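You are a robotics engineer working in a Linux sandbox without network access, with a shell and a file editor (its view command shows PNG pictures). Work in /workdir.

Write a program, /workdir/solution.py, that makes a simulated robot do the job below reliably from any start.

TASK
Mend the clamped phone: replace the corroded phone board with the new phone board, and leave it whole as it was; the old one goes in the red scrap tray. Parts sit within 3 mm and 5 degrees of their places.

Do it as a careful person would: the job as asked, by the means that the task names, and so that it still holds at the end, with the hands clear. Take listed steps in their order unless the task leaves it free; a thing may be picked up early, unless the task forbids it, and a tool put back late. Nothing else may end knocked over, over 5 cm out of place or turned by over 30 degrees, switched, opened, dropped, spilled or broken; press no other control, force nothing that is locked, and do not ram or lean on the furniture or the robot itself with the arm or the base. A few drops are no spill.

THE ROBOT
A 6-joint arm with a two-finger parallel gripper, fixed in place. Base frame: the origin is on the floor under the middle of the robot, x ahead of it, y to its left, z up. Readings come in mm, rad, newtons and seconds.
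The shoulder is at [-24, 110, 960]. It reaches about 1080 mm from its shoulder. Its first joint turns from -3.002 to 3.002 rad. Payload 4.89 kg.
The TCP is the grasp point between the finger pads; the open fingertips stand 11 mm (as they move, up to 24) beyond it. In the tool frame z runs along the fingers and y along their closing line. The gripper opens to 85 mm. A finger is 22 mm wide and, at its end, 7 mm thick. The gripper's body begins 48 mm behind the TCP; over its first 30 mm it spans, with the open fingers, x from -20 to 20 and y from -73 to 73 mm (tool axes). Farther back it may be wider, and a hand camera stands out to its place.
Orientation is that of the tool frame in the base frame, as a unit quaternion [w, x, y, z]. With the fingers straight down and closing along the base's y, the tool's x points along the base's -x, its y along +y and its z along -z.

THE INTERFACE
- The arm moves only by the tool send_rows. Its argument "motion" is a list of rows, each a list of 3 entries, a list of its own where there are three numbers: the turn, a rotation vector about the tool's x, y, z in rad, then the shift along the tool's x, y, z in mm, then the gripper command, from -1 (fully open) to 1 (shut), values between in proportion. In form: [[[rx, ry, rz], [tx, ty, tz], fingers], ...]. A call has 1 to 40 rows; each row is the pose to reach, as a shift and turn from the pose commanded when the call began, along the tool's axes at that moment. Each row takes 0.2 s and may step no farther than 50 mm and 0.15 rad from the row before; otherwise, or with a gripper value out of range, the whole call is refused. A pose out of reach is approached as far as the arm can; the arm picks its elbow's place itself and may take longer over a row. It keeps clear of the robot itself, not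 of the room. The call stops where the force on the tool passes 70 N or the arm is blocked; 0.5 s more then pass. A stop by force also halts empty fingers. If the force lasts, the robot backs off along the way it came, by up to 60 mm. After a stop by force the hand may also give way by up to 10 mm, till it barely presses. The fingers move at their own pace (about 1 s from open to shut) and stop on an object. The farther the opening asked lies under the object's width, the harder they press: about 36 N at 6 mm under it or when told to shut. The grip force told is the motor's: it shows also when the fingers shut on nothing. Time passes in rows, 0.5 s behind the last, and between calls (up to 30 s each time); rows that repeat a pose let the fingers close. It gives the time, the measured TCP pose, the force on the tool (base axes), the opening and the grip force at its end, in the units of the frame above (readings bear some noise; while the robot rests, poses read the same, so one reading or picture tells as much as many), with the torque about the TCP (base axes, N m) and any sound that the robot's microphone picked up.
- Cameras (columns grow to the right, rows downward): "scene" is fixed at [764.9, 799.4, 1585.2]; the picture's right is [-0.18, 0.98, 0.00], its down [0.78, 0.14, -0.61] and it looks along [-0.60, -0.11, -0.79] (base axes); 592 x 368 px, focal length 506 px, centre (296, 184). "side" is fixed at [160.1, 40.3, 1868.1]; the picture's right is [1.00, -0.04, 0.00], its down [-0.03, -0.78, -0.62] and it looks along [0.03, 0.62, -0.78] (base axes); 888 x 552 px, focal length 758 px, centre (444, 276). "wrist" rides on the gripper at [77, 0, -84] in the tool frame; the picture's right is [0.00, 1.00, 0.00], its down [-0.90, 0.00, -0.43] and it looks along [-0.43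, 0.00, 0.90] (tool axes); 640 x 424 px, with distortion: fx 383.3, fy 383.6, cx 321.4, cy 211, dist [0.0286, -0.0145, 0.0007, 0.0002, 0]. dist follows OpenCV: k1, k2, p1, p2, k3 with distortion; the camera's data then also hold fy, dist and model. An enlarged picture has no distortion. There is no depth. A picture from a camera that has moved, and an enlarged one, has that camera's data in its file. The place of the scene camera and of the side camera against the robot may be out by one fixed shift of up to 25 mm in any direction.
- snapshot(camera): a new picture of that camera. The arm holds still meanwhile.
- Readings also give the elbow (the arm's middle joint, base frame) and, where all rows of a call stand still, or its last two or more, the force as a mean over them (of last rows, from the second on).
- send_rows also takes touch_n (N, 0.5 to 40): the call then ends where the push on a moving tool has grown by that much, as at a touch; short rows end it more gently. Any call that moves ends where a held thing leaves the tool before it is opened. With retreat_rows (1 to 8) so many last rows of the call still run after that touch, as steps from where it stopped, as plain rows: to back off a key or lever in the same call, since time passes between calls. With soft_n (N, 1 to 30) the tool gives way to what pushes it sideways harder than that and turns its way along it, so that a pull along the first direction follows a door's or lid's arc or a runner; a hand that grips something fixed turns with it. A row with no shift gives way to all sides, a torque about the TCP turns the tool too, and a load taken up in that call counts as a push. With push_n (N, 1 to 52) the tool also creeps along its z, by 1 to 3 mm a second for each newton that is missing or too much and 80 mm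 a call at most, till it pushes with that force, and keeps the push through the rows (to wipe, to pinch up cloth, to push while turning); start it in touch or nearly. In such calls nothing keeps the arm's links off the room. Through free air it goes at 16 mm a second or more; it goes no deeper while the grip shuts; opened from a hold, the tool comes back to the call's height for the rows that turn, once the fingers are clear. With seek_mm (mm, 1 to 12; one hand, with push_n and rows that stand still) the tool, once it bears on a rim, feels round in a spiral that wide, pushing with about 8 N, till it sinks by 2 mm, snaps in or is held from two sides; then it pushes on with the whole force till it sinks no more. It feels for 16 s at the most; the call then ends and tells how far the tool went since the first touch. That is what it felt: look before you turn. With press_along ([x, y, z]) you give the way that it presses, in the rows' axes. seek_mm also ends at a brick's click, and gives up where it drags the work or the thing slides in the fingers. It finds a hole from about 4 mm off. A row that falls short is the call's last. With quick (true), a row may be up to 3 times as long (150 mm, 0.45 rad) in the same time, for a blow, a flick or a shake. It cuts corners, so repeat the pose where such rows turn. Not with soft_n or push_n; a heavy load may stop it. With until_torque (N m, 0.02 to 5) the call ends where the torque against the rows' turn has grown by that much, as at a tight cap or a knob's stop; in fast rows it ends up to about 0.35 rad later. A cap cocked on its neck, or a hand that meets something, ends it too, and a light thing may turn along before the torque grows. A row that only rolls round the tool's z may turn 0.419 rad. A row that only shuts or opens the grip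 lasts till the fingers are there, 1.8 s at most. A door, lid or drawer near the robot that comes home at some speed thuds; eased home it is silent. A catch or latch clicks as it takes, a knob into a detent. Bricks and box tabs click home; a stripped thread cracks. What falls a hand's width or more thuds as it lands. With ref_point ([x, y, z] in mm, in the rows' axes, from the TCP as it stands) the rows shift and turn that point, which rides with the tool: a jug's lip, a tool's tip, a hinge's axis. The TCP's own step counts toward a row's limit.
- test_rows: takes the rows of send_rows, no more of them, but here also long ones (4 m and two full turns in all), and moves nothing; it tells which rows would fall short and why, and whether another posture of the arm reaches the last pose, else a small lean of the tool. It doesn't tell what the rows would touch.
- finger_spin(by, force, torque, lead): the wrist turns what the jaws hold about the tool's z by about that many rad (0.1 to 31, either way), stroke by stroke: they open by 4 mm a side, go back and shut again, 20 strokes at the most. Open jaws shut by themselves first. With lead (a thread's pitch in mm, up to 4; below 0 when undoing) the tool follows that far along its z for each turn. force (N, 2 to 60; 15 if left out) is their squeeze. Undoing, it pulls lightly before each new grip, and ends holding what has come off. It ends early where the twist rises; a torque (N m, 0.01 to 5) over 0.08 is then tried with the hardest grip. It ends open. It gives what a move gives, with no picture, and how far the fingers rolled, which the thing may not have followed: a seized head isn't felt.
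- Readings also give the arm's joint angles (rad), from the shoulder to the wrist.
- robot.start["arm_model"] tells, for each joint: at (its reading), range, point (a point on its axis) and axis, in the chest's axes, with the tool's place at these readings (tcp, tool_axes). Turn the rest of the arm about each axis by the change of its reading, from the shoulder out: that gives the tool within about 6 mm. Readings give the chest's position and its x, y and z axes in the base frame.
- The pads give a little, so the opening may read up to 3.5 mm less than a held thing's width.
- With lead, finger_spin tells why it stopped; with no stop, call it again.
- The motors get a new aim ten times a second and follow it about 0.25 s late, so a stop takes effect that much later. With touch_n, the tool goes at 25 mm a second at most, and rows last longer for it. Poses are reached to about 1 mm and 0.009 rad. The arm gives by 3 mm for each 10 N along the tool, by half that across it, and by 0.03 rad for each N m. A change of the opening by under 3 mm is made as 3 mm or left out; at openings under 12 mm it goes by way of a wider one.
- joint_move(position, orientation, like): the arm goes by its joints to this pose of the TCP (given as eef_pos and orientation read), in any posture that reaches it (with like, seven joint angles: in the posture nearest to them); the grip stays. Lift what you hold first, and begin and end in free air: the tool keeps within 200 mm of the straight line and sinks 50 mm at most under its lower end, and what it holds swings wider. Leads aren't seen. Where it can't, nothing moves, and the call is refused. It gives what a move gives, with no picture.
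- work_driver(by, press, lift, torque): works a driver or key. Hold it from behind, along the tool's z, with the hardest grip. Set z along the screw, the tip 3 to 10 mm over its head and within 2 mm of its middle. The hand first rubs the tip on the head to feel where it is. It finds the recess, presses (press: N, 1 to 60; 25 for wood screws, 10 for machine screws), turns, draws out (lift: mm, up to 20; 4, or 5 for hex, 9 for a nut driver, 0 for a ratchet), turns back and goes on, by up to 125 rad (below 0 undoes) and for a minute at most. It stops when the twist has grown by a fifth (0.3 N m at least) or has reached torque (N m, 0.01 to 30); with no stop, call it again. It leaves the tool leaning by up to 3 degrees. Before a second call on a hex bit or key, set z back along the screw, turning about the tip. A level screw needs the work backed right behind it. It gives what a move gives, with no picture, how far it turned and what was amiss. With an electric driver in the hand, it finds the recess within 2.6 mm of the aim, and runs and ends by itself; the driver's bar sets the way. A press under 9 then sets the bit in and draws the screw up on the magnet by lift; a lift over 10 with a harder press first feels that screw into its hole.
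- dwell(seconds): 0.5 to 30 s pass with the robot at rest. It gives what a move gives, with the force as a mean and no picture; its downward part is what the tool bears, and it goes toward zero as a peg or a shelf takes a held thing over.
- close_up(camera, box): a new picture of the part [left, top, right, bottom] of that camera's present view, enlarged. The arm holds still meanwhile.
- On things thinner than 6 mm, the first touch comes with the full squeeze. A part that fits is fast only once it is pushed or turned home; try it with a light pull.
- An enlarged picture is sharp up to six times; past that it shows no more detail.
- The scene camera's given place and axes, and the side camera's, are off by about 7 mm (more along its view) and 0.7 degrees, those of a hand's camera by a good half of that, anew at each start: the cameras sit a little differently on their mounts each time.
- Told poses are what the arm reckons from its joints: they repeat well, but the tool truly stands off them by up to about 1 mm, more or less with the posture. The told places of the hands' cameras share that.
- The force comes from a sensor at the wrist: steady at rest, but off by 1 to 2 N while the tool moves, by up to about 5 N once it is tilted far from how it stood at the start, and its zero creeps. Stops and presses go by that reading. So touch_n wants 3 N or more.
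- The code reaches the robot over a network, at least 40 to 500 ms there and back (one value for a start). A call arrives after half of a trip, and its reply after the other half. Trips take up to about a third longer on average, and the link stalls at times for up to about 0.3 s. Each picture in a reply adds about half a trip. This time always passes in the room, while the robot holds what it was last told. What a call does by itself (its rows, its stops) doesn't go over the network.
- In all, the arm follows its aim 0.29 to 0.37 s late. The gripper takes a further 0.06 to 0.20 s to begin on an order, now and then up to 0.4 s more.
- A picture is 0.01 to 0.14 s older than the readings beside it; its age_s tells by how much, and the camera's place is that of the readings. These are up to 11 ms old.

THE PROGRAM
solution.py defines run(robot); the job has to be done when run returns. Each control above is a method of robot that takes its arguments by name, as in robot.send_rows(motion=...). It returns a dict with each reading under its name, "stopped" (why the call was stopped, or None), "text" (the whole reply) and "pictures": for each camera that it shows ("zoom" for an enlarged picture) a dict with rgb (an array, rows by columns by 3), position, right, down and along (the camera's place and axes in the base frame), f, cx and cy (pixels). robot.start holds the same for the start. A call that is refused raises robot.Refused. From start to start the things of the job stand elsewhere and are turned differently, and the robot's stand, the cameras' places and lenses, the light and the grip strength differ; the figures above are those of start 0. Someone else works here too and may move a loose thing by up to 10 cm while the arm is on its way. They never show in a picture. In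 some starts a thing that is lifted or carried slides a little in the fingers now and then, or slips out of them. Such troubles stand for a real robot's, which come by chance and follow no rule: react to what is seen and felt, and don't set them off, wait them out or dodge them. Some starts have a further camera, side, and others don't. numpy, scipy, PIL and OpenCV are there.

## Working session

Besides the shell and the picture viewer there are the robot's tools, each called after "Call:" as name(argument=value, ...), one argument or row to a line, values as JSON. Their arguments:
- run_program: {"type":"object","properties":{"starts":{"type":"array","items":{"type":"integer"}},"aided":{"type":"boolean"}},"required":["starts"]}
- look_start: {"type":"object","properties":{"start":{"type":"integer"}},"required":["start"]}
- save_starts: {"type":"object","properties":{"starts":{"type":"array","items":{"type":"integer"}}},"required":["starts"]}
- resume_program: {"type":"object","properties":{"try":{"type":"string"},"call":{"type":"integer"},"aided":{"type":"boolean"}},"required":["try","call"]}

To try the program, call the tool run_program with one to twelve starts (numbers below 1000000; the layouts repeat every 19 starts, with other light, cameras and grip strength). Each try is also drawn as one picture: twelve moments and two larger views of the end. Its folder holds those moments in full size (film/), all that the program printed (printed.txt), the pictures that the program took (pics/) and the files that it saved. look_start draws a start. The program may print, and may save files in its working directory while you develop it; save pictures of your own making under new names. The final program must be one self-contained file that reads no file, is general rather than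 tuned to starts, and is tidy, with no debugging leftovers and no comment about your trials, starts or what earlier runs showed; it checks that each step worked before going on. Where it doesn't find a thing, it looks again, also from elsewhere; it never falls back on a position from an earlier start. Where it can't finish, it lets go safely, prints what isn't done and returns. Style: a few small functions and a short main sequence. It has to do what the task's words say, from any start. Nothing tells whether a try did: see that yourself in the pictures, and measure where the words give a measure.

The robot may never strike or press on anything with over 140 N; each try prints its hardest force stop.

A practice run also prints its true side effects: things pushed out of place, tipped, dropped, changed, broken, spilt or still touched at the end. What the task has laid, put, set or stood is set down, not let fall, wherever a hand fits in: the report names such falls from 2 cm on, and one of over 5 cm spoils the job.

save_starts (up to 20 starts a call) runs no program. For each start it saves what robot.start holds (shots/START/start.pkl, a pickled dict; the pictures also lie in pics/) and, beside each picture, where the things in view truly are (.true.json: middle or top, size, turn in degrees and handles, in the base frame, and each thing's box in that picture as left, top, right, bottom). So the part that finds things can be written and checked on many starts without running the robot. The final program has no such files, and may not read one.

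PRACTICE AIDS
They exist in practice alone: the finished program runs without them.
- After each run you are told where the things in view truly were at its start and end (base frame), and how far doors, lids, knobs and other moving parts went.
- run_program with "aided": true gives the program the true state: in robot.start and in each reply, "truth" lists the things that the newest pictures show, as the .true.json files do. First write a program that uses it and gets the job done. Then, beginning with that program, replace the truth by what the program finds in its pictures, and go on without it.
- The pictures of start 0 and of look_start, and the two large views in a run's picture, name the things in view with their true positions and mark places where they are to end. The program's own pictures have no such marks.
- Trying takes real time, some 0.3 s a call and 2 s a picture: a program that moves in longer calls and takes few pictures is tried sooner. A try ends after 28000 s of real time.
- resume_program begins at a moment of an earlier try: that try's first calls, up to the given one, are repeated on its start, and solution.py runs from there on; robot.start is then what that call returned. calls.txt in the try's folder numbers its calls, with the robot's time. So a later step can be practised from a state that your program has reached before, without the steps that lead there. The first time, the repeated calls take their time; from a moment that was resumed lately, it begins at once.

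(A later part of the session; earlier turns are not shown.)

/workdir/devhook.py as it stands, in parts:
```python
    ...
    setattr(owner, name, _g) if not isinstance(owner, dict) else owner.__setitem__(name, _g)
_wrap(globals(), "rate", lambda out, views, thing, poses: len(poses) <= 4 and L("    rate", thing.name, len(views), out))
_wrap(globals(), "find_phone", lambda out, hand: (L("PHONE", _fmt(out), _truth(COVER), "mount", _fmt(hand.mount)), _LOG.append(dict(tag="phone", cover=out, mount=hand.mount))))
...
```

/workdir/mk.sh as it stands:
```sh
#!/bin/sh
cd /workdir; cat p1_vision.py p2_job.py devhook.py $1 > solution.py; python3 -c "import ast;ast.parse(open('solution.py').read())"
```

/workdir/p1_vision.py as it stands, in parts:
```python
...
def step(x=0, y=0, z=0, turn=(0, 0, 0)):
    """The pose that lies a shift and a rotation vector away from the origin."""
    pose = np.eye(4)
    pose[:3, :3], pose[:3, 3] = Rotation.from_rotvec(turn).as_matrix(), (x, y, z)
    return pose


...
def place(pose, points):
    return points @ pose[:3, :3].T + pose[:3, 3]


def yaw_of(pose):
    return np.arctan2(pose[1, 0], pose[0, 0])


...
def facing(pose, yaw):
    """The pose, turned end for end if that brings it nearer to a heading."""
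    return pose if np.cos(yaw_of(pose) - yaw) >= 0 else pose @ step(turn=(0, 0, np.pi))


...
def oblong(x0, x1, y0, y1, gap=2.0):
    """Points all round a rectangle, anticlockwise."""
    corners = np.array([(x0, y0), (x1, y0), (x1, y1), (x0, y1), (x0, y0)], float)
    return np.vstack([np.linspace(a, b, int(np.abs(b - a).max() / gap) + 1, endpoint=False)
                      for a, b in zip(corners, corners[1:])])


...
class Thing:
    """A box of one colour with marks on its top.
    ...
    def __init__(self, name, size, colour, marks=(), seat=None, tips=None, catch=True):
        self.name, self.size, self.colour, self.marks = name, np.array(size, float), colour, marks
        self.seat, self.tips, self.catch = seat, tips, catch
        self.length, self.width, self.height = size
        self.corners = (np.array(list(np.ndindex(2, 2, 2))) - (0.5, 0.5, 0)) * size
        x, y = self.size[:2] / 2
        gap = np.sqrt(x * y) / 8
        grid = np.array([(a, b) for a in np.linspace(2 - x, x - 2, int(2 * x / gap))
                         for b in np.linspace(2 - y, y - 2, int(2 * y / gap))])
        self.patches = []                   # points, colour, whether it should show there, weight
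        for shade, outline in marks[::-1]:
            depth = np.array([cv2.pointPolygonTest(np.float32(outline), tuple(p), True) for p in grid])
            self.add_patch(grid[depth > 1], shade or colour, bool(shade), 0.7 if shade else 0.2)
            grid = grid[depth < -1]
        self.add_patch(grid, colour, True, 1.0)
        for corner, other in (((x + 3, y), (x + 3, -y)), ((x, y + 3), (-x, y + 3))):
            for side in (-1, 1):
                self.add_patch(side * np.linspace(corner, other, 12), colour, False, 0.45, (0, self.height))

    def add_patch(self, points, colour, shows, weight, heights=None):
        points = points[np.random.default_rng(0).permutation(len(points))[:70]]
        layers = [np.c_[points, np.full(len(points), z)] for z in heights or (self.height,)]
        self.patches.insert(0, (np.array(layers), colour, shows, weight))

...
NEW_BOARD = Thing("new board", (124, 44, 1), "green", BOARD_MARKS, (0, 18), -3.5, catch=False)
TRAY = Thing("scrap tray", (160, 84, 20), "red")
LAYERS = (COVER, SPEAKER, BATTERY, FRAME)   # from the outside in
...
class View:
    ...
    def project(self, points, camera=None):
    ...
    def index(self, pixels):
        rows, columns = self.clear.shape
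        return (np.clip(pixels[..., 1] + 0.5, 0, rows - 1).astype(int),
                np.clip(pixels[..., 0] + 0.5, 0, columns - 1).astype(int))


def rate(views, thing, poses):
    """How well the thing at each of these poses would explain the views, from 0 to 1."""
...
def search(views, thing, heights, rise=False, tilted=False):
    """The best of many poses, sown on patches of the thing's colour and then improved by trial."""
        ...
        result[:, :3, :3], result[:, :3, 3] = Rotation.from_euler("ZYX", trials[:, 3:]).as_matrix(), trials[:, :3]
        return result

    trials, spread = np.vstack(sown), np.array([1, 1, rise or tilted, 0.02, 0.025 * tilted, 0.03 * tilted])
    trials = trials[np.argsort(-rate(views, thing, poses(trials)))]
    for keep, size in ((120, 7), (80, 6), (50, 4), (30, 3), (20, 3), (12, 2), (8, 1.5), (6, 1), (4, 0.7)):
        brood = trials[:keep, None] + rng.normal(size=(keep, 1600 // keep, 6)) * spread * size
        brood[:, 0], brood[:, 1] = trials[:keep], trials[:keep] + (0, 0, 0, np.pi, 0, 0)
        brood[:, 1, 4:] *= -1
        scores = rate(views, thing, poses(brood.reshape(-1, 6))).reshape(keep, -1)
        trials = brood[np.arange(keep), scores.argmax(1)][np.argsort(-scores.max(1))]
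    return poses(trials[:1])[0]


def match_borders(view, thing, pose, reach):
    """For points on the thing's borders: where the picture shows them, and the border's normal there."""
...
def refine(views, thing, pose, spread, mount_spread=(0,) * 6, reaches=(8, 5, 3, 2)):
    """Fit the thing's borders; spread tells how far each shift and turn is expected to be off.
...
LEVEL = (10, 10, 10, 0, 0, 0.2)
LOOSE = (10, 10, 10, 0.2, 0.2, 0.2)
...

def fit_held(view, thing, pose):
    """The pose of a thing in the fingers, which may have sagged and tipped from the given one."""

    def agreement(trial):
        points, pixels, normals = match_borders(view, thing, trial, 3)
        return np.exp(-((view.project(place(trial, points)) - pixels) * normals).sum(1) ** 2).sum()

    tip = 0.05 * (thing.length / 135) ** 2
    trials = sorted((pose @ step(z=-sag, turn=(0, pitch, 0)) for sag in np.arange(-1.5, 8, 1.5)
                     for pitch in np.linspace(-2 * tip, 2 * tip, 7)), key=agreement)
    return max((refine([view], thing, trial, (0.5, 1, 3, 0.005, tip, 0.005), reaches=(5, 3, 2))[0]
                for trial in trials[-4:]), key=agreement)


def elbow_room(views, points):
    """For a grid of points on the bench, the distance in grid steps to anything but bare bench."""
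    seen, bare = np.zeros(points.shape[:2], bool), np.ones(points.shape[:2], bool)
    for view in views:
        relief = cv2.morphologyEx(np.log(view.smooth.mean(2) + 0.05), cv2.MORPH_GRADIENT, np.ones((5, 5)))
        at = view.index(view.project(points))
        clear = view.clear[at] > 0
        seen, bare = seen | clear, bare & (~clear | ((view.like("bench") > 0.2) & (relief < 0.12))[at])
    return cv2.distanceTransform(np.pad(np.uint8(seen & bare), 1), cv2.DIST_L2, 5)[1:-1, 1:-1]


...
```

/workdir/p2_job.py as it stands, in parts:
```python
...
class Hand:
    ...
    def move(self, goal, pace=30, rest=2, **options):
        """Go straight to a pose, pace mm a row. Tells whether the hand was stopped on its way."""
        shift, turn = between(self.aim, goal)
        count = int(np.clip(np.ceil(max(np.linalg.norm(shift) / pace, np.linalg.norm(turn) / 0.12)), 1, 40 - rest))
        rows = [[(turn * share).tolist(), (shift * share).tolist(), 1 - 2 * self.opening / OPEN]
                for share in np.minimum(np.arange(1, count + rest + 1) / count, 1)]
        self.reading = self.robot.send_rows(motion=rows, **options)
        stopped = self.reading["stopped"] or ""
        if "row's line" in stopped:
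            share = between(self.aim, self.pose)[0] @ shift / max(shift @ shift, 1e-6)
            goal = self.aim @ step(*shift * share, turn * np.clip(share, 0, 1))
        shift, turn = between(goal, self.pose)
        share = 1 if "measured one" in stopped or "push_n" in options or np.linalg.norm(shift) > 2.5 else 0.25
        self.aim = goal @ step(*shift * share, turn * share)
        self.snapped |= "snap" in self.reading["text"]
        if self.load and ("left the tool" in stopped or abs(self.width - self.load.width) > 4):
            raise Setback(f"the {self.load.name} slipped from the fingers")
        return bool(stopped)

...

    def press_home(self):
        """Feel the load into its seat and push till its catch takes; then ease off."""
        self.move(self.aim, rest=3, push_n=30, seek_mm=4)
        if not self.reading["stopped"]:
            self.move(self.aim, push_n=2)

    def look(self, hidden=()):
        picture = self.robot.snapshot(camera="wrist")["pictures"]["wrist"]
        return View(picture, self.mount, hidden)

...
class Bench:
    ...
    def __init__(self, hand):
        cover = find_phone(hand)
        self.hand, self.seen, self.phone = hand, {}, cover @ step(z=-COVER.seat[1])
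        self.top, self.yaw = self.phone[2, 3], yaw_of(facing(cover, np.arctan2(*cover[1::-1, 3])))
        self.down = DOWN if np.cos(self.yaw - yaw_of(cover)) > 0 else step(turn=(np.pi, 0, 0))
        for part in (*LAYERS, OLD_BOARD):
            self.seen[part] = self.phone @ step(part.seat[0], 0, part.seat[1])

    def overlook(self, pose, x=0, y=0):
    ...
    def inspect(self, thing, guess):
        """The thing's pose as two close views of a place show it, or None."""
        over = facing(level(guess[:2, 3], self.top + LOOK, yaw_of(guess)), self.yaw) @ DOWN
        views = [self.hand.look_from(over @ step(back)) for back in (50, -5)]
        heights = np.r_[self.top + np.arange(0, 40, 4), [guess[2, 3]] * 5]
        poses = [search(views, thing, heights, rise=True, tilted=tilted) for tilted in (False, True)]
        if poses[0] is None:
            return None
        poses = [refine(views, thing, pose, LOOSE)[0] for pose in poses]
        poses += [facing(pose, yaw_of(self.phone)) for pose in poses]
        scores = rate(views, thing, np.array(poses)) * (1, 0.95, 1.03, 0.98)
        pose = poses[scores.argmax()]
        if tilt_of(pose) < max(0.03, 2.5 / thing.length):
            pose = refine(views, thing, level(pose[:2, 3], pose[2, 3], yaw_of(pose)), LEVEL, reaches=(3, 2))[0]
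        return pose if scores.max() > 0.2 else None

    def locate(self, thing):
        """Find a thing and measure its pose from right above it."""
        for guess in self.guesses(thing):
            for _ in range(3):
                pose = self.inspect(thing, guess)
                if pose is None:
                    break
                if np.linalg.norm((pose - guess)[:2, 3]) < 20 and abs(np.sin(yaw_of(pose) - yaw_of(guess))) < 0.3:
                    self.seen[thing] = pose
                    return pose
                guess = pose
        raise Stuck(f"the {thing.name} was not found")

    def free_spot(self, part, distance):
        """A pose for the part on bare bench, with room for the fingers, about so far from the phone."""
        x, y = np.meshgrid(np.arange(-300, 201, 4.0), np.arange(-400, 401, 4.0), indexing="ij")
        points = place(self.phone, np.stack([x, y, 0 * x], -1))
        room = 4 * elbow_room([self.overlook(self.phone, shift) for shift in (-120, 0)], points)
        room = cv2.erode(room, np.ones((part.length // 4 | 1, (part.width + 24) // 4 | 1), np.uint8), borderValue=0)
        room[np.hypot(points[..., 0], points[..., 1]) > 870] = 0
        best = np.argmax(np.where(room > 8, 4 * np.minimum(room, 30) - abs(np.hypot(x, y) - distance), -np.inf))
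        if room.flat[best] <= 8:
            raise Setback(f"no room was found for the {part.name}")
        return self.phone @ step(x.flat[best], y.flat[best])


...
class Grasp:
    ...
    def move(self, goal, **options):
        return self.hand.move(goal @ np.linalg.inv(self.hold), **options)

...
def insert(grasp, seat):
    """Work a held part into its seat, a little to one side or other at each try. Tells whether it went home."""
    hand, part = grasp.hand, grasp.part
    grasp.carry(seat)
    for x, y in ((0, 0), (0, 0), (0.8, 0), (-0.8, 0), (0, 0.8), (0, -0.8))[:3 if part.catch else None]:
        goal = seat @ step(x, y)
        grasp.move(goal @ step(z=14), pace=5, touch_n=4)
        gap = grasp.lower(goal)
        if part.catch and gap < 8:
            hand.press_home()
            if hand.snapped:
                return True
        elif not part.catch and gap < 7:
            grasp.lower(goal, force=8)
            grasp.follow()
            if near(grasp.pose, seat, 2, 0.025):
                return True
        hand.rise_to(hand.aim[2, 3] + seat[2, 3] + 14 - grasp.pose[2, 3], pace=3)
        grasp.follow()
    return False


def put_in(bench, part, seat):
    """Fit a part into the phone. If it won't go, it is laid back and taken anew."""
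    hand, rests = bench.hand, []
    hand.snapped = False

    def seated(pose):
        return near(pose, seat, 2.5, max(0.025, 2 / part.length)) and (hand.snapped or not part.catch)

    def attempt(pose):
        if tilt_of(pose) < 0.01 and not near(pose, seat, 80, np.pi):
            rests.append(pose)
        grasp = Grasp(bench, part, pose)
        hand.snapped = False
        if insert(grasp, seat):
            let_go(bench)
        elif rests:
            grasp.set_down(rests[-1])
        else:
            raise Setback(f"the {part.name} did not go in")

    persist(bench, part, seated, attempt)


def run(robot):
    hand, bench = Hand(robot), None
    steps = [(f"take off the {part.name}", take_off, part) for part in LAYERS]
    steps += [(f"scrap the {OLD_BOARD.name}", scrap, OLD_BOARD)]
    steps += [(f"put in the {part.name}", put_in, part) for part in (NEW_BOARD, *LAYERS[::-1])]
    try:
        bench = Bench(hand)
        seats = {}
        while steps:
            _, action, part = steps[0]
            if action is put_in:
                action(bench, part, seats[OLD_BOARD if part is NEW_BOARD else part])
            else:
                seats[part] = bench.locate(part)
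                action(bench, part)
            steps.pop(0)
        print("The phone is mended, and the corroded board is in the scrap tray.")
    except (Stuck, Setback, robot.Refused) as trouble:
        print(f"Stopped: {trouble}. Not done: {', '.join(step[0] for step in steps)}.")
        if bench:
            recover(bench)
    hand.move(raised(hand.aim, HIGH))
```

View /workdir/runs/020_start0/film.png

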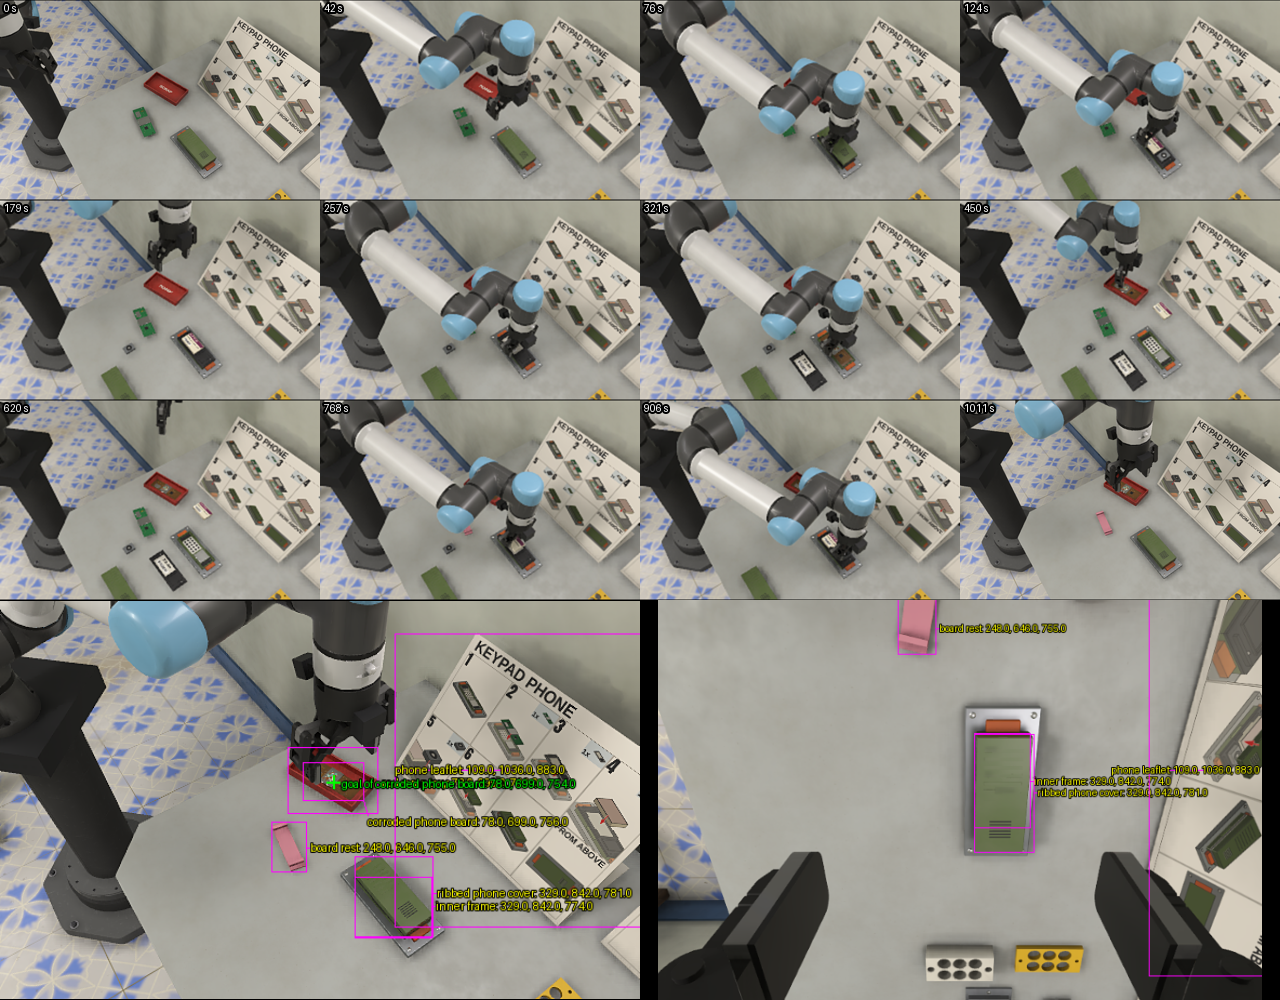

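```bash
cd /workdir; tail -62 runs/020_start0/log.txt | cut -c1-230; grep -v "^  " runs/020_start18/log.txt | cut -c1-190 | grep -v "scrap tray"
```

```text
INSPECT battery [316.92 831.58 775.73] ypr[44.83  3.4   1.93]  | true [316. 829. 775.] y45.0 tilt0
  457 t=859.3 inspect/look_from/travel                 p=[325.6 584.9 839.9] F=[0.2, 0.5, -0.1] w=85.3   
  459 t=861.5 inspect/look_from/travel                 p=[364.1 623.3 840.6] F=[-0.1, 0.6, -0.2] w=85.3   
    rate loudspeaker 2 [0.34 0.34 0.34 0.34]
INSPECT loudspeaker [360.69 620.05 749.29] ypr[45.06  0.    0.  ]  | true [360. 618. 750.] y45.0 tilt0
  461 t=865.3 put_in/attempt                           p=[360.2 620.3 805.2] F=[-0.1, 0.7, 0.0] w=48.1   
  462 t=868.6 put_in/attempt                           p=[360.4 620.3 775.8] F=[0.0, 0.1, -0.3] w=48.1 {'touch_n': 4}  
  463 t=870.3 attempt/fingers                          p=[360.7 620.3 775.3] F=[0.1, 0.5, 0.0] w=36.0   
  464 t=872.4 put_in/attempt                           p=[360.7 620.4 789. ] F=[-0.5, -0.1, -0.4] w=36.0   
  465 t=874.0 attempt/rise_to                          p=[360.8 620.5 822. ] F=[-0.1, 0.1, 0.0] w=36.0   
FOLLOW loudspeaker [0.48 0.06 0.41] [ 0.   -0.14  0.01] [360.92 620.79 796.4 ] ypr[44.93 -0.08  0.15]  | true [360. 619. 797.] y45.0 tilt0
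  467 t=876.0 attempt/insert/carry                     p=[360.7 620.4 820.8] F=[-0.3, 0.1, 0.2] w=36.0   
  468 t=887.3 attempt/insert/carry                     p=[355.7 869.6 821.1] F=[0.0, -0.3, 0.1] w=36.0 {'touch_n': 6}  
FOLLOW loudspeaker [0.23 0.27 0.88] [-0.01 -0.21  0.02] [355.49 869.87 795.98] ypr[44.94 -0.14  0.14]  | true [355. 868. 796.] y45.0 tilt0
  470 t=889.8 attempt/insert                           p=[355.6 869.7 813.3] F=[-0.2, 0.1, -0.5] w=36.0 {'touch_n': 4}  
  471 t=893.3 insert/lower                             p=[355.9 870.4 801.4] F=[0.0, 0.4, 0.9] w=36.0 {'touch_n': 3} stopped in row 13: the force on the tool changed by as much  
LOWER loudspeaker 3 [-0.21  0.46  1.76] [-0.28  0.03  0.02]
  472 t=901.7 attempt/insert/press_home                p=[357.2 870.  801.8] F=[-1.8, 0.3, 1.6] w=36.0 {'push_n': 30, 'seek_mm': 4} stopped in row 4: it sank and bears again, or is held from t 
  473 t=903.9 attempt/insert/rise_to                   p=[357.2 869.8 812. ] F=[-0.4, 0.3, -0.2] w=36.0   
FOLLOW loudspeaker [0.19 0.07 0.18] [0.01 0.22 0.03] [356.75 870.2  786.18] ypr[45.72  0.35  1.18]  | true [356. 869. 787.] y46.0 tilt1
  475 t=906.1 attempt/insert                           p=[355.6 870.5 812.9] F=[-0.1, 0.5, -0.4] w=36.0 {'touch_n': 4}  
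  476 t=909.5 insert/lower                             p=[356.3 870.4 801.5] F=[-0.7, 0.0, 1.0] w=36.0 {'touch_n': 3} stopped in row 13: the force on the tool changed by as much  
LOWER loudspeaker 3 [0.34 0.18 1.15] [ 0.19 -0.23  0.28]
  477 t=917.9 attempt/insert/press_home                p=[356.3 870.1 800.1] F=[1.4, 6.0, 2.7] w=36.0 {'push_n': 30, 'seek_mm': 4} stopped in row 4: it sank and bears again, or is held from t ['heard: snap']
  478 t=920.5 attempt/let_go/fingers                   p=[356.3 870.1 800. ] F=[-0.7, 0.7, -0.2] w=44.7   
  479 t=921.8 attempt/let_go/rise_to                   p=[356.9 869.9 839.3] F=[-0.4, 0.2, -0.5] w=44.7   
  480 t=923.6 inspect/look_from/travel                 p=[321.5 834.1 840.3] F=[-0.2, 0.1, 0.0] w=84.7   
  482 t=925.4 inspect/look_from/travel                 p=[356.6 869.7 840.3] F=[-0.6, 0.1, -0.4] w=84.7   
    rate loudspeaker 2 [0.31 0.31 0.31 0.31]
INSPECT loudspeaker [355.77 869.92 774.96] ypr[44.89  0.    0.  ]  | true [356. 869. 775.] y45.0 tilt0
  484 t=931.2 inspect/look_from/travel                 p=[463.3 587.2 841. ] F=[-0.2, 0.4, -0.3] w=84.7   
  486 t=933.4 inspect/look_from/travel                 p=[501.9 625.5 841.1] F=[-0.5, -0.6, -0.5] w=84.7   
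    rate cover 2 [0.66 0.66 0.66 0.66]
INSPECT cover [498.33 622.31 750.78] ypr[45.03  0.    0.  ]  | true [498.  621.  749.5] y45.0 tilt0
  488 t=936.5 put_in/attempt                           p=[498.5 621.9 803.1] F=[0.6, 0.1, -0.7] w=67.9   
  489 t=940.0 put_in/attempt                           p=[498.9 622.2 773.3] F=[0.0, 0.6, 0.2] w=67.9 {'touch_n': 4}  
  490 t=942.0 attempt/fingers                          p=[499.  622.3 773.5] F=[0.0, 0.7, 0.5] w=56.0   
  491 t=944.1 put_in/attempt                           p=[498.9 622.1 786.9] F=[0.6, 0.4, -1.1] w=56.0   
  492 t=945.9 attempt/rise_to                          p=[498.3 622.1 818.6] F=[0.4, 1.6, -0.4] w=56.0   
FOLLOW cover [ 0.23  0.13 -0.16] [-0.    0.02 -0.06] [498.02 622.04 795.72] ypr[44.96  0.12  0.04]  | true [498.  621.  795.5] y45.0 tilt0
  494 t=947.7 attempt/insert/carry                     p=[498.2 622.1 818.6] F=[0.7, 1.7, -0.7] w=56.0   
  495 t=960.1 attempt/insert/carry                     p=[328.8 843.1 817.9] F=[0.0, -0.4, -0.4] w=56.0 {'touch_n': 6}  
FOLLOW cover [ 0.13  0.42 -0.11] [-0.    0.12 -0.16] [328.42 843.24 795.06] ypr[44.97 -0.19 -0.13]  | true [328.  842.  794.5] y45.0 tilt0
  497 t=962.7 attempt/insert                           p=[328.5 843.  811.8] F=[-0.4, 0.5, 0.5] w=56.0 {'touch_n': 4}  
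  498 t=966.2 insert/lower                             p=[329.4 843.2 799.5] F=[0.0, 0.6, 1.6] w=56.0 {'touch_n': 3} stopped in row 14: the force on the tool changed by as much  
LOWER cover 3 [ 0.06 -0.05  1.25] [-0.2  -0.04 -0.1 ]
  499 t=983.7 attempt/insert/press_home                p=[329.2 844.  799.2] F=[-2.4, -8.7, 11.1] w=56.0 {'push_n': 30, 'seek_mm': 4}  
  500 t=985.2 attempt/insert/press_home                p=[329.3 844.  799.5] F=[-0.2, -7.0, 2.0] w=56.0 {'push_n': 2}  
  501 t=987.6 attempt/insert/rise_to                   p=[329.5 846.2 811.4] F=[0.0, 0.5, -1.0] w=56.0   
FOLLOW cover [0.08 0.37 0.08] [-0.    0.2   0.03] [328.99 846.12 788.75] ypr[45.2   0.4  -0.17]  | true [329.  845.  788.5] y45.0 tilt0
  503 t=990.0 attempt/insert                           p=[329.8 844.6 811. ] F=[-0.5, 0.3, -0.6] w=56.0 {'touch_n': 4}  
  504 t=993.1 insert/lower                             p=[329.2 843.6 801.1] F=[-0.3, -1.8, 0.7] w=56.0 {'touch_n': 3} stopped in row 12: the force on the tool changed by as much  
LOWER cover 3 [0.23 0.39 3.03] [-0.03 -0.16  0.24]
  505 t=999.4 attempt/insert/press_home                p=[329.4 843.6 798. ] F=[-0.1, -2.2, 3.1] w=56.0 {'push_n': 30, 'seek_mm': 4} stopped in row 4: it sank and bears again, or is held from t ['heard: snap']
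  506 t=1001.0 attempt/let_go/fingers                   p=[329.3 843.3 796.9] F=[0.2, 0.4, 0.6] w=64.1   
  507 t=1002.3 attempt/let_go/rise_to                   p=[329.2 843.9 839.5] F=[0.2, -0.4, -0.7] w=64.1   
  508 t=1004.0 inspect/look_from/travel                 p=[293.9 808.  840.4] F=[0.4, 0.1, -0.3] w=85.3   
  510 t=1006.2 inspect/look_from/travel                 p=[333.2 847.9 840.7] F=[0.5, 0.3, -0.2] w=85.3   
    rate cover 2 [0.64 0.64 0.64 0.64]
INSPECT cover [328.97 843.31 775.41] ypr[45.  0.  0.]  | true [329.  842.  774.5] y45.0 tilt0
PRINT The phone is mended, and the corroded board is in the scrap tray.
  512 t=1011.0                                          p=[ 292.2  744.3 1059.6] F=[-0.1, 0.4, -0.4] w=85.3   
PHONE [677.44 364.03 774.43] ypr[-0.07  0.    0.  ]  | true [678.  363.  774.5] y0.0 tilt0 mount [-2.68 -2.24  0.09] ypr[0.32 0.52 0.46]
INSPECT cover [677.53 364.08 774.3 ] ypr[-0.05  0.    0.  ]  | true [678.  363.  774.5] y0.0 tilt0
SPOT cover [  48. -276.    0.]
INSPECT cover [677.53 364.22 774.45] ypr[-0.05  0.    0.  ]  | true [678.  363.  774.5] y0.0 tilt0
FOLLOW cover [ 0.13  0.81 -0.09] [ 0.01 -0.01 -0.41] [677.26 364.41 794.86] ypr[-0.06  0.34  0.  ]  | true [678.  363.  795.5] y0.0 tilt0
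FOLLOW cover [ 0.1   0.78 -0.46] [ 0.01  0.17 -0.37] [724.75  88.14 794.09] ypr[-0.02 -0.06 -0.33]  | true [725.   87.  794.5] y0.0 tilt0
LOWER cover 3 [-0.61  0.2   0.16] [0.01 0.28 0.04]
INSPECT cover [724.61  88.24 749.57] ypr[0.03 0.   0.  ]  | true [725.   87.  749.5] y0.0 tilt0
INSPECT loudspeaker [715.66 364.17 774.13] ypr[-0.02  0.    0.  ]  | true [716. 363. 775.] y0.0 tilt0
SPOT loudspeaker [ -76. -212.    0.]
INSPECT loudspeaker [715.53 363.97 774.18] ypr[-0.08  0.    0.  ]  | true [716. 363. 775.] y0.0 tilt0
FOLLOW loudspeaker [ 0.42  0.51 -0.06] [-0.01  0.22  0.01] [715.75 365.01 794.72] ypr[-0.22  0.33  0.22]  | true [716. 364. 795.] y0.0 tilt0
FOLLOW loudspeaker [ 0.71  0.62 -0.24] [-0.01  0.22 -0.  ] [602.25 151.83 794.44] ypr[ 0.34 -0.13 -0.01]  | true [602. 151. 795.] y0.0 tilt0
LOWER loudspeaker 3 [0.56 0.4  0.21] [-0.01 -0.13 -0.17]
INSPECT loudspeaker [601.81 152.47 748.28] ypr[-0.37  0.    0.  ]  | true [601. 151. 750.] y0.0 tilt0
INSPECT battery [660.27 363.86 774.52] ypr[-0.08  2.13 -0.27]  | true [660. 363. 775.] y0.0 tilt0
SPOT battery [  76. -152.    0.]
INSPECT battery [660.   364.   773.85] ypr[-0.08  0.    0.  ]  | true [660. 363. 775.] y0.0 tilt0
FOLLOW battery [0.06 0.71 0.09] [-0.    0.42  0.13] [660.11 364.61 794.25] ypr[-0.1   0.42 -0.23]  | true [660. 364. 795.] y0.0 tilt0
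FOLLOW battery [0.37 0.73 0.1 ] [0.04 0.1  0.12] [753.21 212.67 794.26] ypr[-0.11 -0.13  0.38]  | true [753. 211. 795.] y0.0 tilt0
LOWER battery 3 [ 0.65  0.34 -0.18] [-0.08  0.1  -0.04]
INSPECT battery [753.61 212.13 748.49] ypr[-0.14  0.    0.  ]  | true [754. 211. 750.] y0.0 tilt0
INSPECT inner frame [677.7  364.17 769.4 ] ypr[-0.05  0.    0.  ]  | true [678.  363.  769.8] y0.0 tilt0
SPOT inner frame [ -4. 120.   0.]
INSPECT inner frame [677.65 364.09 769.47] ypr[-0.06  0.    0.  ]  | true [678.  363.  769.8] y0.0 tilt0
FOLLOW inner frame [ 0.25  0.42 -0.22] [-0.01  0.4   0.26] [677.4  364.39 794.25] ypr[-0.08  0.4  -0.12]  | true [678.  363.  794.8] y0.0 tilt0
FOLLOW inner frame [-0.06  0.73 -0.18] [0.01 0.17 0.23] [673.22 484.23 794.88] ypr[-0.11 -0.28  0.01]  | true [674.  483.  795.8] y0.0 tilt1
LOWER inner frame 3 [-0.46 -0.2   3.25] [ 0.01  0.06 -0.05]
INSPECT inner frame [673.29 484.09 749.23] ypr[-0.34  0.    0.  ]  | true [674.  483.  749.8] y0.0 tilt0
INSPECT corroded board [677.66 364.05 767.87] ypr[-0.06  0.    0.  ]  | true [678. 363. 768.] y0.0 tilt0
INSPECT corroded board [677.56 364.08 767.66] ypr[-0.05  0.    0.  ]  | true [678. 363. 768.] y0.0 tilt0
FOLLOW corroded board [-0.01  0.46 -0.01] [ 0.01  0.17 -0.12] [677.44 364.56 794.76] ypr[-0.01  0.28  0.01]  | true [678. 364. 795.] y0.0 tilt0
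PRINT Trying again: the corroded board slipped from the fingers.
INSPECT corroded board [533.74 401.54 755.34] ypr[15.33 -4.54 -1.37]  | true [534. 400. 756.] y15.0 tilt5
FOLLOW corroded board [ 0.12  0.9  -0.41] [ 0.01 -0.29  0.01] [532.25 402.31 799.51] ypr[15.27 -4.71 -1.51]  | true [533. 401. 800.] y15.0 tilt5
FOLLOW corroded board [0.3  0.75 0.08] [ 0.02 -0.22 -0.  ] [422.89 453.04 794.25] ypr[14.13 -0.01  0.17]  | true [423. 452. 794.] y14.0 tilt1
INSPECT corroded board [422.36 452.4  753.96] ypr[13.34  0.    0.  ]  | true [423. 451. 754.] y13.0 tilt0
INSPECT new board [485.32 233.72 760.37] ypr[-9.86  0.    0.  ]  | true [486. 233. 761.] y-10.0 tilt0
FOLLOW new board [ 0.4   0.61 -0.17] [ 0.    0.09 -0.14] [485.53 234.39 794.1 ] ypr[-9.89  0.21  0.11]  | true [486. 233. 795.] y-10.0 tilt0
FOLLOW new board [0.11 0.07 0.1 ] [-0.    0.08 -0.13] [677.21 363.67 794.97] ypr[-0.36 -0.03 -0.  ]  | true [678. 363. 796.] y0.0 tilt0
LOWER new board 3 [-0.29 -0.38 -0.  ] [-0.    0.08 -0.3 ]
LOWER new board 8 [-0.26 -0.35  0.2 ] [-0.23 -0.03  0.16]
FOLLOW new board [0.29 0.74 0.12] [-0.   -0.15 -0.08] [677.59 364.37 768.09] ypr[ 0.15 -0.27 -0.23]  | true [678. 363. 768.] y0.0 tilt1
INSPECT new board [677.82 364.61 767.88] ypr[-0.  0.  0.]  | true [678. 363. 768.] y0.0 tilt0
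INSPECT inner frame [673.13 484.09 749.34] ypr[-0.37  0.    0.  ]  | true [674.  483.  749.8] y0.0 tilt0
FOLLOW inner frame [ 0.51  0.54 -0.4 ] [ 0.    0.45 -0.13] [673.64 484.94 794.74] ypr[-0.48  0.33  0.  ]  | true [674.  484.  795.8] y0.0 tilt0
FOLLOW inner frame [ 0.48  0.72 -0.2 ] [ 0.01  0.45 -0.21] [678.21 364.53 794.04] ypr[0.02 0.34 0.01]  | true [679.  363.  794.8] y0.0 tilt0
LOWER inner frame 3 [0.01 0.06 1.04] [0.01 0.34 0.07]
INSPECT inner frame [677.63 364.15 769.21] ypr[0.13 0.   0.  ]  | true [678.  363.  769.8] y0.0 tilt0
INSPECT battery [753.49 212.08 748.51] ypr[-0.12  0.    0.  ]  | true [754. 211. 750.] y0.0 tilt0
FOLLOW battery [-0.07  0.42  0.68] [ 0.07  0.4  -0.17] [753.12 212.42 795.69] ypr[-0.28  0.17  0.07]  | true [753. 211. 796.] y0.0 tilt0
FOLLOW battery [0.11 0.52 0.67] [ 0.04  0.18 -0.09] [661.03 363.93 793.98] ypr[-0.32  1.67 -0.19]  | true [661. 363. 795.] y0.0 tilt2
LOWER battery 3 [-0.03  0.01  4.16] [-0.26 -0.12 -0.25]
INSPECT battery [660.1  364.12 773.57] ypr[0.25 0.   0.  ]  | true [660. 363. 775.] y0.0 tilt0
FOLLOW battery [-0.15  0.81  0.42] [ 0.05  0.63 -0.11] [659.5  365.16 795.7 ] ypr[ 0.23  0.4  -0.3 ]  | true [660. 364. 797.] y0.0 tilt0
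FOLLOW battery [-0.22  0.9   0.79] [0.06 0.61 0.01] [660.27 363.9  794.6 ] ypr[-0.22  1.99  0.05]  | true [661. 363. 795.] y0.0 tilt2
LOWER battery 3 [-0.15  0.33  1.58] [ 0.33 -0.14 -0.14]
INSPECT battery [660.03 363.8  774.01] ypr[-0.17  0.    0.  ]  | true [660. 363. 775.] y0.0 tilt0
FOLLOW battery [-0.24  1.01  0.27] [0.04 0.65 0.02] [659.69 364.72 795.18] ypr[-0.1   0.42 -0.19]  | true [660. 363. 796.] y0.0 tilt0
FOLLOW battery [-0.49  0.9   0.11] [0.04 0.57 0.01] [660.18 363.5  794.05] ypr[-0.11  2.17 -0.19]  | true [661. 362. 795.] y0.0 tilt2
LOWER battery 3 [-0.13  0.02  3.94] [0.07 0.04 0.08]
INSPECT battery [659.36 364.04 775.24] ypr[ 0.    2.31 -0.31]  | true [660. 363. 775.] y0.0 tilt0
INSPECT loudspeaker [600.98 152.49 749.59] ypr[0.06 0.   0.  ]  | true [601. 151. 750.] y0.0 tilt0
FOLLOW loudspeaker [ 0.49  0.98 -0.37] [-0.02  0.15  0.02] [601.47 153.28 793.91] ypr[ 0.02  0.26 -0.02]  | true [601. 152. 795.] y0.0 tilt0
FOLLOW loudspeaker [ 0.28  0.71 -0.07] [-0.04  0.08  0.07] [715.32 363.97 795.62] ypr[ 0.07 -0.38  0.07]  | true [715. 363. 796.] y0.0 tilt0
LOWER loudspeaker 3 [0.06 0.29 1.38] [ 0.07 -0.38  0.08]
INSPECT loudspeaker [715.69 364.22 774.  ] ypr[0.41 0.   0.  ]  | true [716. 363. 775.] y0.0 tilt0
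INSPECT cover [724.71  88.28 749.81] ypr[0.01 0.   0.  ]  | true [725.   87.  749.5] y0.0 tilt0
FOLLOW cover [-0.38  0.7  -0.35] [ 0.01  0.45 -0.1 ] [724.64  88.75 794.36] ypr[ 0.01  0.33 -0.11]  | true [725.   87.  795.5] y0.0 tilt0
FOLLOW cover [ 1.09  0.77 -0.24] [-0.03  0.51 -0.11] [679.6  364.02 794.97] ypr[ 0.01  0.39 -0.14]  | true [679.  363.  795.5] y0.0 tilt0
LOWER cover 3 [1.26 0.13 1.28] [0.32 0.16 0.06]
INSPECT cover [728.84 406.14 775.09] ypr[ -1.27  -7.48 102.57]  | true [678.  363.  774.5] y1.0 tilt0
INSPECT cover [677.93 364.01 773.87] ypr[0.53 0.   0.  ]  | true [678.  363.  774.5] y1.0 tilt0
INSPECT cover [677.48 364.11 774.39] ypr[0.55 0.   0.  ]  | true [678.  363.  774.5] y1.0 tilt0
```

```bash
cd /workdir; python3 - <<'E'
s=open('p1_vision.py').read()
a=s.index('def fit_held'); b=s.index('def elbow_room')
s=s[:a]+'''def agreement(views, thing, pose):
    """About how many points of the thing's borders the views show just where this pose puts them."""
    count = 0
    for view in views:
        points, pixels, normals = match_borders(view, thing, pose, 3)
        count += np.exp(-((view.project(place(pose, points)) - pixels) * normals).sum(1) ** 2).sum()
    return count


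def fit_lying(views, thing, heights):
    """The pose of a thing that lies somewhere, level unless a tilt fits clearly better; or None."""
    fits = []
    for tilted, spread in ((False, LEVEL), (False, LOOSE), (True, LOOSE)):
        pose = search(views, thing, heights, rise=True, tilted=tilted)
        if pose is None:
            return None
        pose = refine(views, thing, pose, spread)[0]
        score = rate(views, thing, pose[None])[0]
        fits.append((agreement(views, thing, pose) * score ** 0.5 * (1.12 if spread is LEVEL else 1), score, pose))
    _, score, pose = max(fits, key=lambda fit: fit[0])
    return pose if score > 0.2 else None


def fit_held(view, thing, pose):
    """The pose of a thing in the fingers, which may have sagged and tipped from the given one."""
    tip = 0.05 * (thing.length / 135) ** 2
    trials = [pose @ step(z=-sag, turn=(0, pitch, 0))
              for sag in np.arange(-1.5, 8, 1.5) for pitch in np.linspace(-2 * tip, 2 * tip, 7)]
    trials.sort(key=lambda trial: agreement([view], thing, trial))
    fits = [refine([view], thing, trial, (0.5, 1, 3, 0.005, tip, 0.005), reaches=(5, 3, 2))[0] for trial in trials[-4:]]
    return max(fits, key=lambda fit: agreement([view], thing, fit))


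'''+s[b:]
s=s.replace('''        brood[:, 1, 4:] *= -1
''','''        brood[:, 1, 4:] *= -1
        brood[..., 4:] = np.clip(brood[..., 4:], -0.6, 0.6)
''')
s=s.replace('''TRAY = Thing("scrap tray", (160, 84, 20), "red")''','''TRAY = Thing("scrap tray", (160, 84, 20), "red", [("any", oblong(-70, 70, -30, 30))])''')
s=s.replace('''            self.add_patch(grid[depth > 1], shade or colour, bool(shade), 0.7 if shade else 0.2)
''','''            if shade != "any":
                self.add_patch(grid[depth > 1], shade or colour, bool(shade), 0.7 if shade else 0.2)
''')
open('p1_vision.py','w').write(s)

s=open('p2_job.py').read()
a=s.index('        poses = [search(views, thing, heights, rise=True, tilted=tilted)'); b=s.index('    def locate')
s=s[:a]+'''        pose = fit_lying(views, thing, heights)
        if pose is None:
            return None
        poses = np.array([pose, facing(pose, yaw_of(self.phone))])
        return poses[np.argmax(rate(views, thing, poses) * (1, 1.03))]

'''+s[b:]
s=s.replace('''np.linalg.norm(shift) > 2.5 else''','''np.linalg.norm(shift) > 1.5 else''')
a=s.index('    def press_home'); b=s.index('    def look(self')
s=s[:a]+'''    def press(self, seek):
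        """Push the load home, feeling round for the way in if asked; then ease off."""
        if not self.move(self.aim, rest=3, push_n=30, **({"seek_mm": 2.5} if seek else {})):
            self.move(self.aim, push_n=2)

'''+s[b:]
s=s.replace('''            hand.press_home()
            if hand.snapped:
                return True
''','''            for seek in (gap > 2, gap <= 2):
                hand.press(seek)
                if hand.snapped:
                    return True
''')
s=s.replace('''            self.seen[part] = self.phone @ step(part.seat[0], 0, part.seat[1])
''','''            self.seen[part] = self.seat(part)

    def seat(self, part):
        return self.phone @ step(part.seat[0], 0, part.seat[1])
''')
s=s.replace('''        x, y = np.meshgrid(np.arange(-300, 201, 4.0), np.arange(-400, 401, 4.0), indexing="ij")
''','''        side = np.sign(np.linalg.inv(self.phone)[1, 3])
        x, y = np.meshgrid(np.arange(-240, 241, 4.0), side * np.arange(0, 421, 4.0), indexing="ij")
''')
s=s.replace("def put_in(bench, part, seat):","def put_in(bench, part):").replace("hand, rests = bench.hand, []","hand, seat, rests = bench.hand, bench.seat(part), []")
a=s.index('        seats = {}'); b=s.index('            steps.pop(0)')
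s=s[:a]+'''        bench.locate(NEW_BOARD)
        while steps:
            _, action, part = steps[0]
            action(bench, part)
'''+s[b:]
open('p2_job.py','w').write(s)
E
sed -i 's/len(poses) <= 4 and L("    rate"/len(poses) == 2 and L("    rate"/' devhook.py; ./mk.sh
```

```text
(no output)
```

Call:
run_program(
  starts=[1,2,3,4,5,6,7,8],
  aided=true,
)

```text
start 1: the program ran to its end; ended at 618 s after 288 calls; force stops 0; side effects: none; picture: runs/021_start1/film.png
truly, at the start (base frame, mm): new phone board middle [323.0, 585.0, 763.0], turned 19.0 degrees; inner frame middle [329.0, 771.0, 774.0], turned 45.0 degrees; ribbed phone cover middle [329.0, 771.0, 781.0], turned 45.0 degrees; red scrap tray top [76.0, 643.0, 754.0], turned 19.0 degrees
truly, at the end (base frame, mm): new phone board middle [329.0, 772.0, 770.0], turned 45.0 degrees; inner frame middle [329.0, 771.0, 774.0], turned 45.0 degrees; ribbed phone cover middle [329.0, 771.0, 781.0], turned 45.0 degrees; corroded phone board middle [77.0, 643.0, 756.0], turned 19.0 degrees; red scrap tray top [76.0, 643.0, 754.0], turned 19.0 degrees; board rest middle [323.0, 585.0, 755.0], turned 19.0 degrees; phone leaflet middle [138.0, 975.0, 883.0], turned 46.0 degrees; red scrap tray middle [76.0, 643.0, 760.0], turned 19.0 degrees; tall cell comb middle [555.0, 934.0, 762.0], turned 135.0 degrees; flat cell comb middle [463.0, 1026.0, 754.0], turned 135.0 degrees
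The phone is mended, and the corroded board is in the scrap tray.

start 2: the program ran to its end; ended at 559 s after 294 calls; force stops 0; side effects: none; picture: runs/021_start2/film.png
truly, at the start (base frame, mm): new phone board middle [411.0, 479.0, 763.0], turned 42.0 degrees; inner frame middle [435.0, 736.0, 774.0], turned 45.0 degrees; ribbed phone cover middle [435.0, 736.0, 781.0], turned 45.0 degrees; red scrap tray top [223.0, 679.0, 754.0], turned 28.0 degrees; red scrap tray middle [223.0, 679.0, 760.0], turned 28.0 degrees; phone leaflet middle [149.0, 874.0, 883.0], turned 44.0 degrees; board rest middle [411.0, 479.0, 755.0], turned 42.0 degrees
truly, at the end (base frame, mm): new phone board middle [435.0, 736.0, 770.0], turned 45.0 degrees; inner frame middle [435.0, 736.0, 774.0], turned 45.0 degrees; ribbed phone cover middle [435.0, 736.0, 781.0], turned 45.0 degrees; corroded phone board middle [224.0, 678.0, 756.0], turned 28.0 degrees; red scrap tray top [223.0, 679.0, 754.0], turned 28.0 degrees; red scrap tray middle [223.0, 679.0, 760.0], turned 28.0 degrees; board rest middle [411.0, 479.0, 755.0], turned 42.0 degrees; phone leaflet middle [149.0, 874.0, 883.0], turned 44.0 degrees; tall cell comb middle [661.0, 899.0, 762.0], turned 135.0 degrees
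The phone is mended, and the corroded board is in the scrap tray.

start 3: the program ran to its end; ended at 226 s after 118 calls; force stops 0; side effects: none; picture: runs/021_start3/film.png
truly, at the start (base frame, mm): new phone board middle [204.0, 607.0, 763.0], turned 49.0 degrees; inner frame middle [329.0, 771.0, 774.0], turned 45.0 degrees; ribbed phone cover middle [329.0, 771.0, 781.0], turned 45.0 degrees; red scrap tray top [336.0, 461.0, 754.0], turned 65.0 degrees; phone leaflet middle [160.0, 915.0, 883.0], turned 30.0 degrees
truly, at the end (base frame, mm): new phone board middle [204.0, 607.0, 763.0], turned 49.0 degrees; inner frame middle [329.0, 771.0, 774.0], turned 45.0 degrees; thick battery middle [414.0, 625.0, 755.0], turned 45.0 degrees; loudspeaker module middle [513.0, 702.0, 755.0], turned 45.0 degrees; ribbed phone cover middle [527.0, 573.0, 756.0], turned 45.0 degrees; red scrap tray top [336.0, 461.0, 754.0], turned 65.0 degrees; phone leaflet middle [160.0, 915.0, 883.0], turned 30.0 degrees; red scrap tray middle [336.0, 461.0, 760.0], turned 65.0 degrees; tall cell comb middle [555.0, 934.0, 762.0], turned 135.0 degrees; flat cell comb middle [463.0, 1026.0, 754.0], turned 135.0 degrees
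Stopped: no room was found for the inner frame. Not done: take off the inner frame, scrap the corroded board, put in the new board, put in the inner frame, put in the battery, put in the loudspeaker, put in the cover.

start 4: the program ran to its end; ended at 222 s after 118 calls; force stops 0; side effects: none; picture: runs/021_start4/film.png
truly, at the start (base frame, mm): new phone board middle [210.0, 625.0, 763.0], turned 17.0 degrees; inner frame middle [329.0, 842.0, 774.0], turned 45.0 degrees; ribbed phone cover middle [329.0, 842.0, 781.0], turned 45.0 degrees; red scrap tray top [113.0, 732.0, 754.0], turned 25.0 degrees
truly, at the end (base frame, mm): new phone board middle [210.0, 625.0, 763.0], turned 17.0 degrees; inner frame middle [329.0, 842.0, 774.0], turned 45.0 degrees; thick battery middle [382.0, 681.0, 755.0], turned 45.0 degrees; loudspeaker module middle [501.0, 698.0, 755.0], turned 45.0 degrees; ribbed phone cover middle [439.0, 585.0, 756.0], turned 45.0 degrees; red scrap tray top [113.0, 732.0, 754.0], turned 25.0 degrees; red scrap tray middle [113.0, 732.0, 760.0], turned 25.0 degrees; phone leaflet middle [69.0, 992.0, 883.0], turned 38.0 degrees
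Stopped: no room was found for the inner frame. Not done: take off the inner frame, scrap the corroded board, put in the new board, put in the inner frame, put in the battery, put in the loudspeaker, put in the cover.

start 5: the program ran to its end; ended at 213 s after 118 calls; force stops 0; side effects: none; picture: runs/021_start5/film.png
truly, at the start (base frame, mm): new phone board middle [344.0, 621.0, 763.0], turned 68.0 degrees; inner frame middle [364.0, 807.0, 774.0], turned 45.0 degrees; ribbed phone cover middle [364.0, 807.0, 781.0], turned 45.0 degrees; red scrap tray top [131.0, 681.0, 754.0], turned 33.0 degrees; red scrap tray middle [131.0, 681.0, 760.0], turned 33.0 degrees
truly, at the end (base frame, mm): new phone board middle [344.0, 621.0, 763.0], turned 68.0 degrees; inner frame middle [364.0, 807.0, 774.0], turned 45.0 degrees; thick battery middle [500.0, 706.0, 755.0], turned 45.0 degrees; loudspeaker module middle [421.0, 586.0, 755.0], turned 45.0 degrees; ribbed phone cover middle [551.0, 603.0, 756.0], turned 45.0 degrees; red scrap tray top [131.0, 681.0, 754.0], turned 33.0 degrees; board rest middle [344.0, 621.0, 755.0], turned 68.0 degrees; phone leaflet middle [139.0, 957.0, 883.0], turned 45.0 degrees; red scrap tray middle [131.0, 681.0, 760.0], turned 33.0 degrees
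Stopped: no room was found for the inner frame. Not done: take off the inner frame, scrap the corroded board, put in the new board, put in the inner frame, put in the battery, put in the loudspeaker, put in the cover.

start 6: the program ran to its end; ended at 214 s after 118 calls; force stops 0; side effects: none; picture: runs/021_start6/film.png
truly, at the start (base frame, mm): new phone board middle [389.0, 601.0, 763.0], turned 52.0 degrees; inner frame middle [400.0, 771.0, 774.0], turned 45.0 degrees; ribbed phone cover middle [400.0, 771.0, 781.0], turned 45.0 degrees; red scrap tray top [198.0, 738.0, 754.0], turned 28.0 degrees
truly, at the end (base frame, mm): new phone board middle [389.0, 601.0, 763.0], turned 52.0 degrees; inner frame middle [400.0, 771.0, 774.0], turned 45.0 degrees; thick battery middle [535.0, 670.0, 755.0], turned 45.0 degrees; loudspeaker module middle [470.0, 553.0, 755.0], turned 45.0 degrees; ribbed phone cover middle [603.0, 578.0, 756.0], turned 45.0 degrees; red scrap tray top [198.0, 738.0, 754.0], turned 28.0 degrees; red scrap tray middle [198.0, 738.0, 760.0], turned 28.0 degrees; phone leaflet middle [67.0, 868.0, 883.0], turned 45.0 degrees
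Stopped: no room was found for the inner frame. Not done: take off the inner frame, scrap the corroded board, put in the new board, put in the inner frame, put in the battery, put in the loudspeaker, put in the cover.

start 7: the program ran to its end; ended at 527 s after 290 calls; force stops 0; side effects: none; picture: runs/021_start7/film.png
truly, at the start (base frame, mm): new phone board middle [112.0, 677.0, 763.0], turned 20.0 degrees; inner frame middle [258.0, 842.0, 774.0], turned 45.0 degrees; ribbed phone cover middle [258.0, 842.0, 781.0], turned 45.0 degrees; red scrap tray top [154.0, 887.0, 754.0], turned -131.0 degrees
truly, at the end (base frame, mm): new phone board middle [258.0, 842.0, 770.0], turned 45.0 degrees; inner frame middle [258.0, 842.0, 774.0], turned 45.0 degrees; ribbed phone cover middle [258.0, 842.0, 781.0], turned 45.0 degrees; corroded phone board middle [154.0, 887.0, 756.0], turned 49.0 degrees; red scrap tray top [154.0, 887.0, 754.0], turned -131.0 degrees; red scrap tray middle [154.0, 887.0, 760.0], turned -131.0 degrees; board rest middle [112.0, 677.0, 755.0], turned 20.0 degrees; phone leaflet middle [-1.0, 993.0, 883.0], turned 49.0 degrees
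The phone is mended, and the corroded board is in the scrap tray.

start 8: the program ran to its end; ended at 566 s after 305 calls; force stops 0; side effects: none; picture: runs/021_start8/film.png
truly, at the start (base frame, mm): new phone board middle [379.0, 473.0, 763.0], turned 8.0 degrees; inner frame middle [364.0, 666.0, 774.0], turned 45.0 degrees; ribbed phone cover middle [364.0, 666.0, 781.0], turned 45.0 degrees; red scrap tray top [126.0, 517.0, 754.0], turned 43.0 degrees; red scrap tray middle [126.0, 517.0, 760.0], turned 43.0 degrees
truly, at the end (base frame, mm): new phone board middle [364.0, 666.0, 770.0], turned 45.0 degrees; inner frame middle [364.0, 666.0, 774.0], turned 45.0 degrees; ribbed phone cover middle [364.0, 666.0, 781.0], turned 45.0 degrees; corroded phone board middle [125.0, 518.0, 756.0], turned 42.0 degrees; red scrap tray top [126.0, 517.0, 754.0], turned 43.0 degrees; phone leaflet middle [132.0, 839.0, 883.0], turned 39.0 degrees; board rest middle [379.0, 473.0, 755.0], turned 8.0 degrees; tall cell comb middle [590.0, 828.0, 762.0], turned 135.0 degrees; flat cell comb middle [498.0, 920.0, 754.0], turned 135.0 degrees; red scrap tray middle [126.0, 517.0, 760.0], turned 43.0 degrees
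Trying again: the cover slipped from the fingers.
The phone is mended, and the corroded board is in the scrap tray.
```

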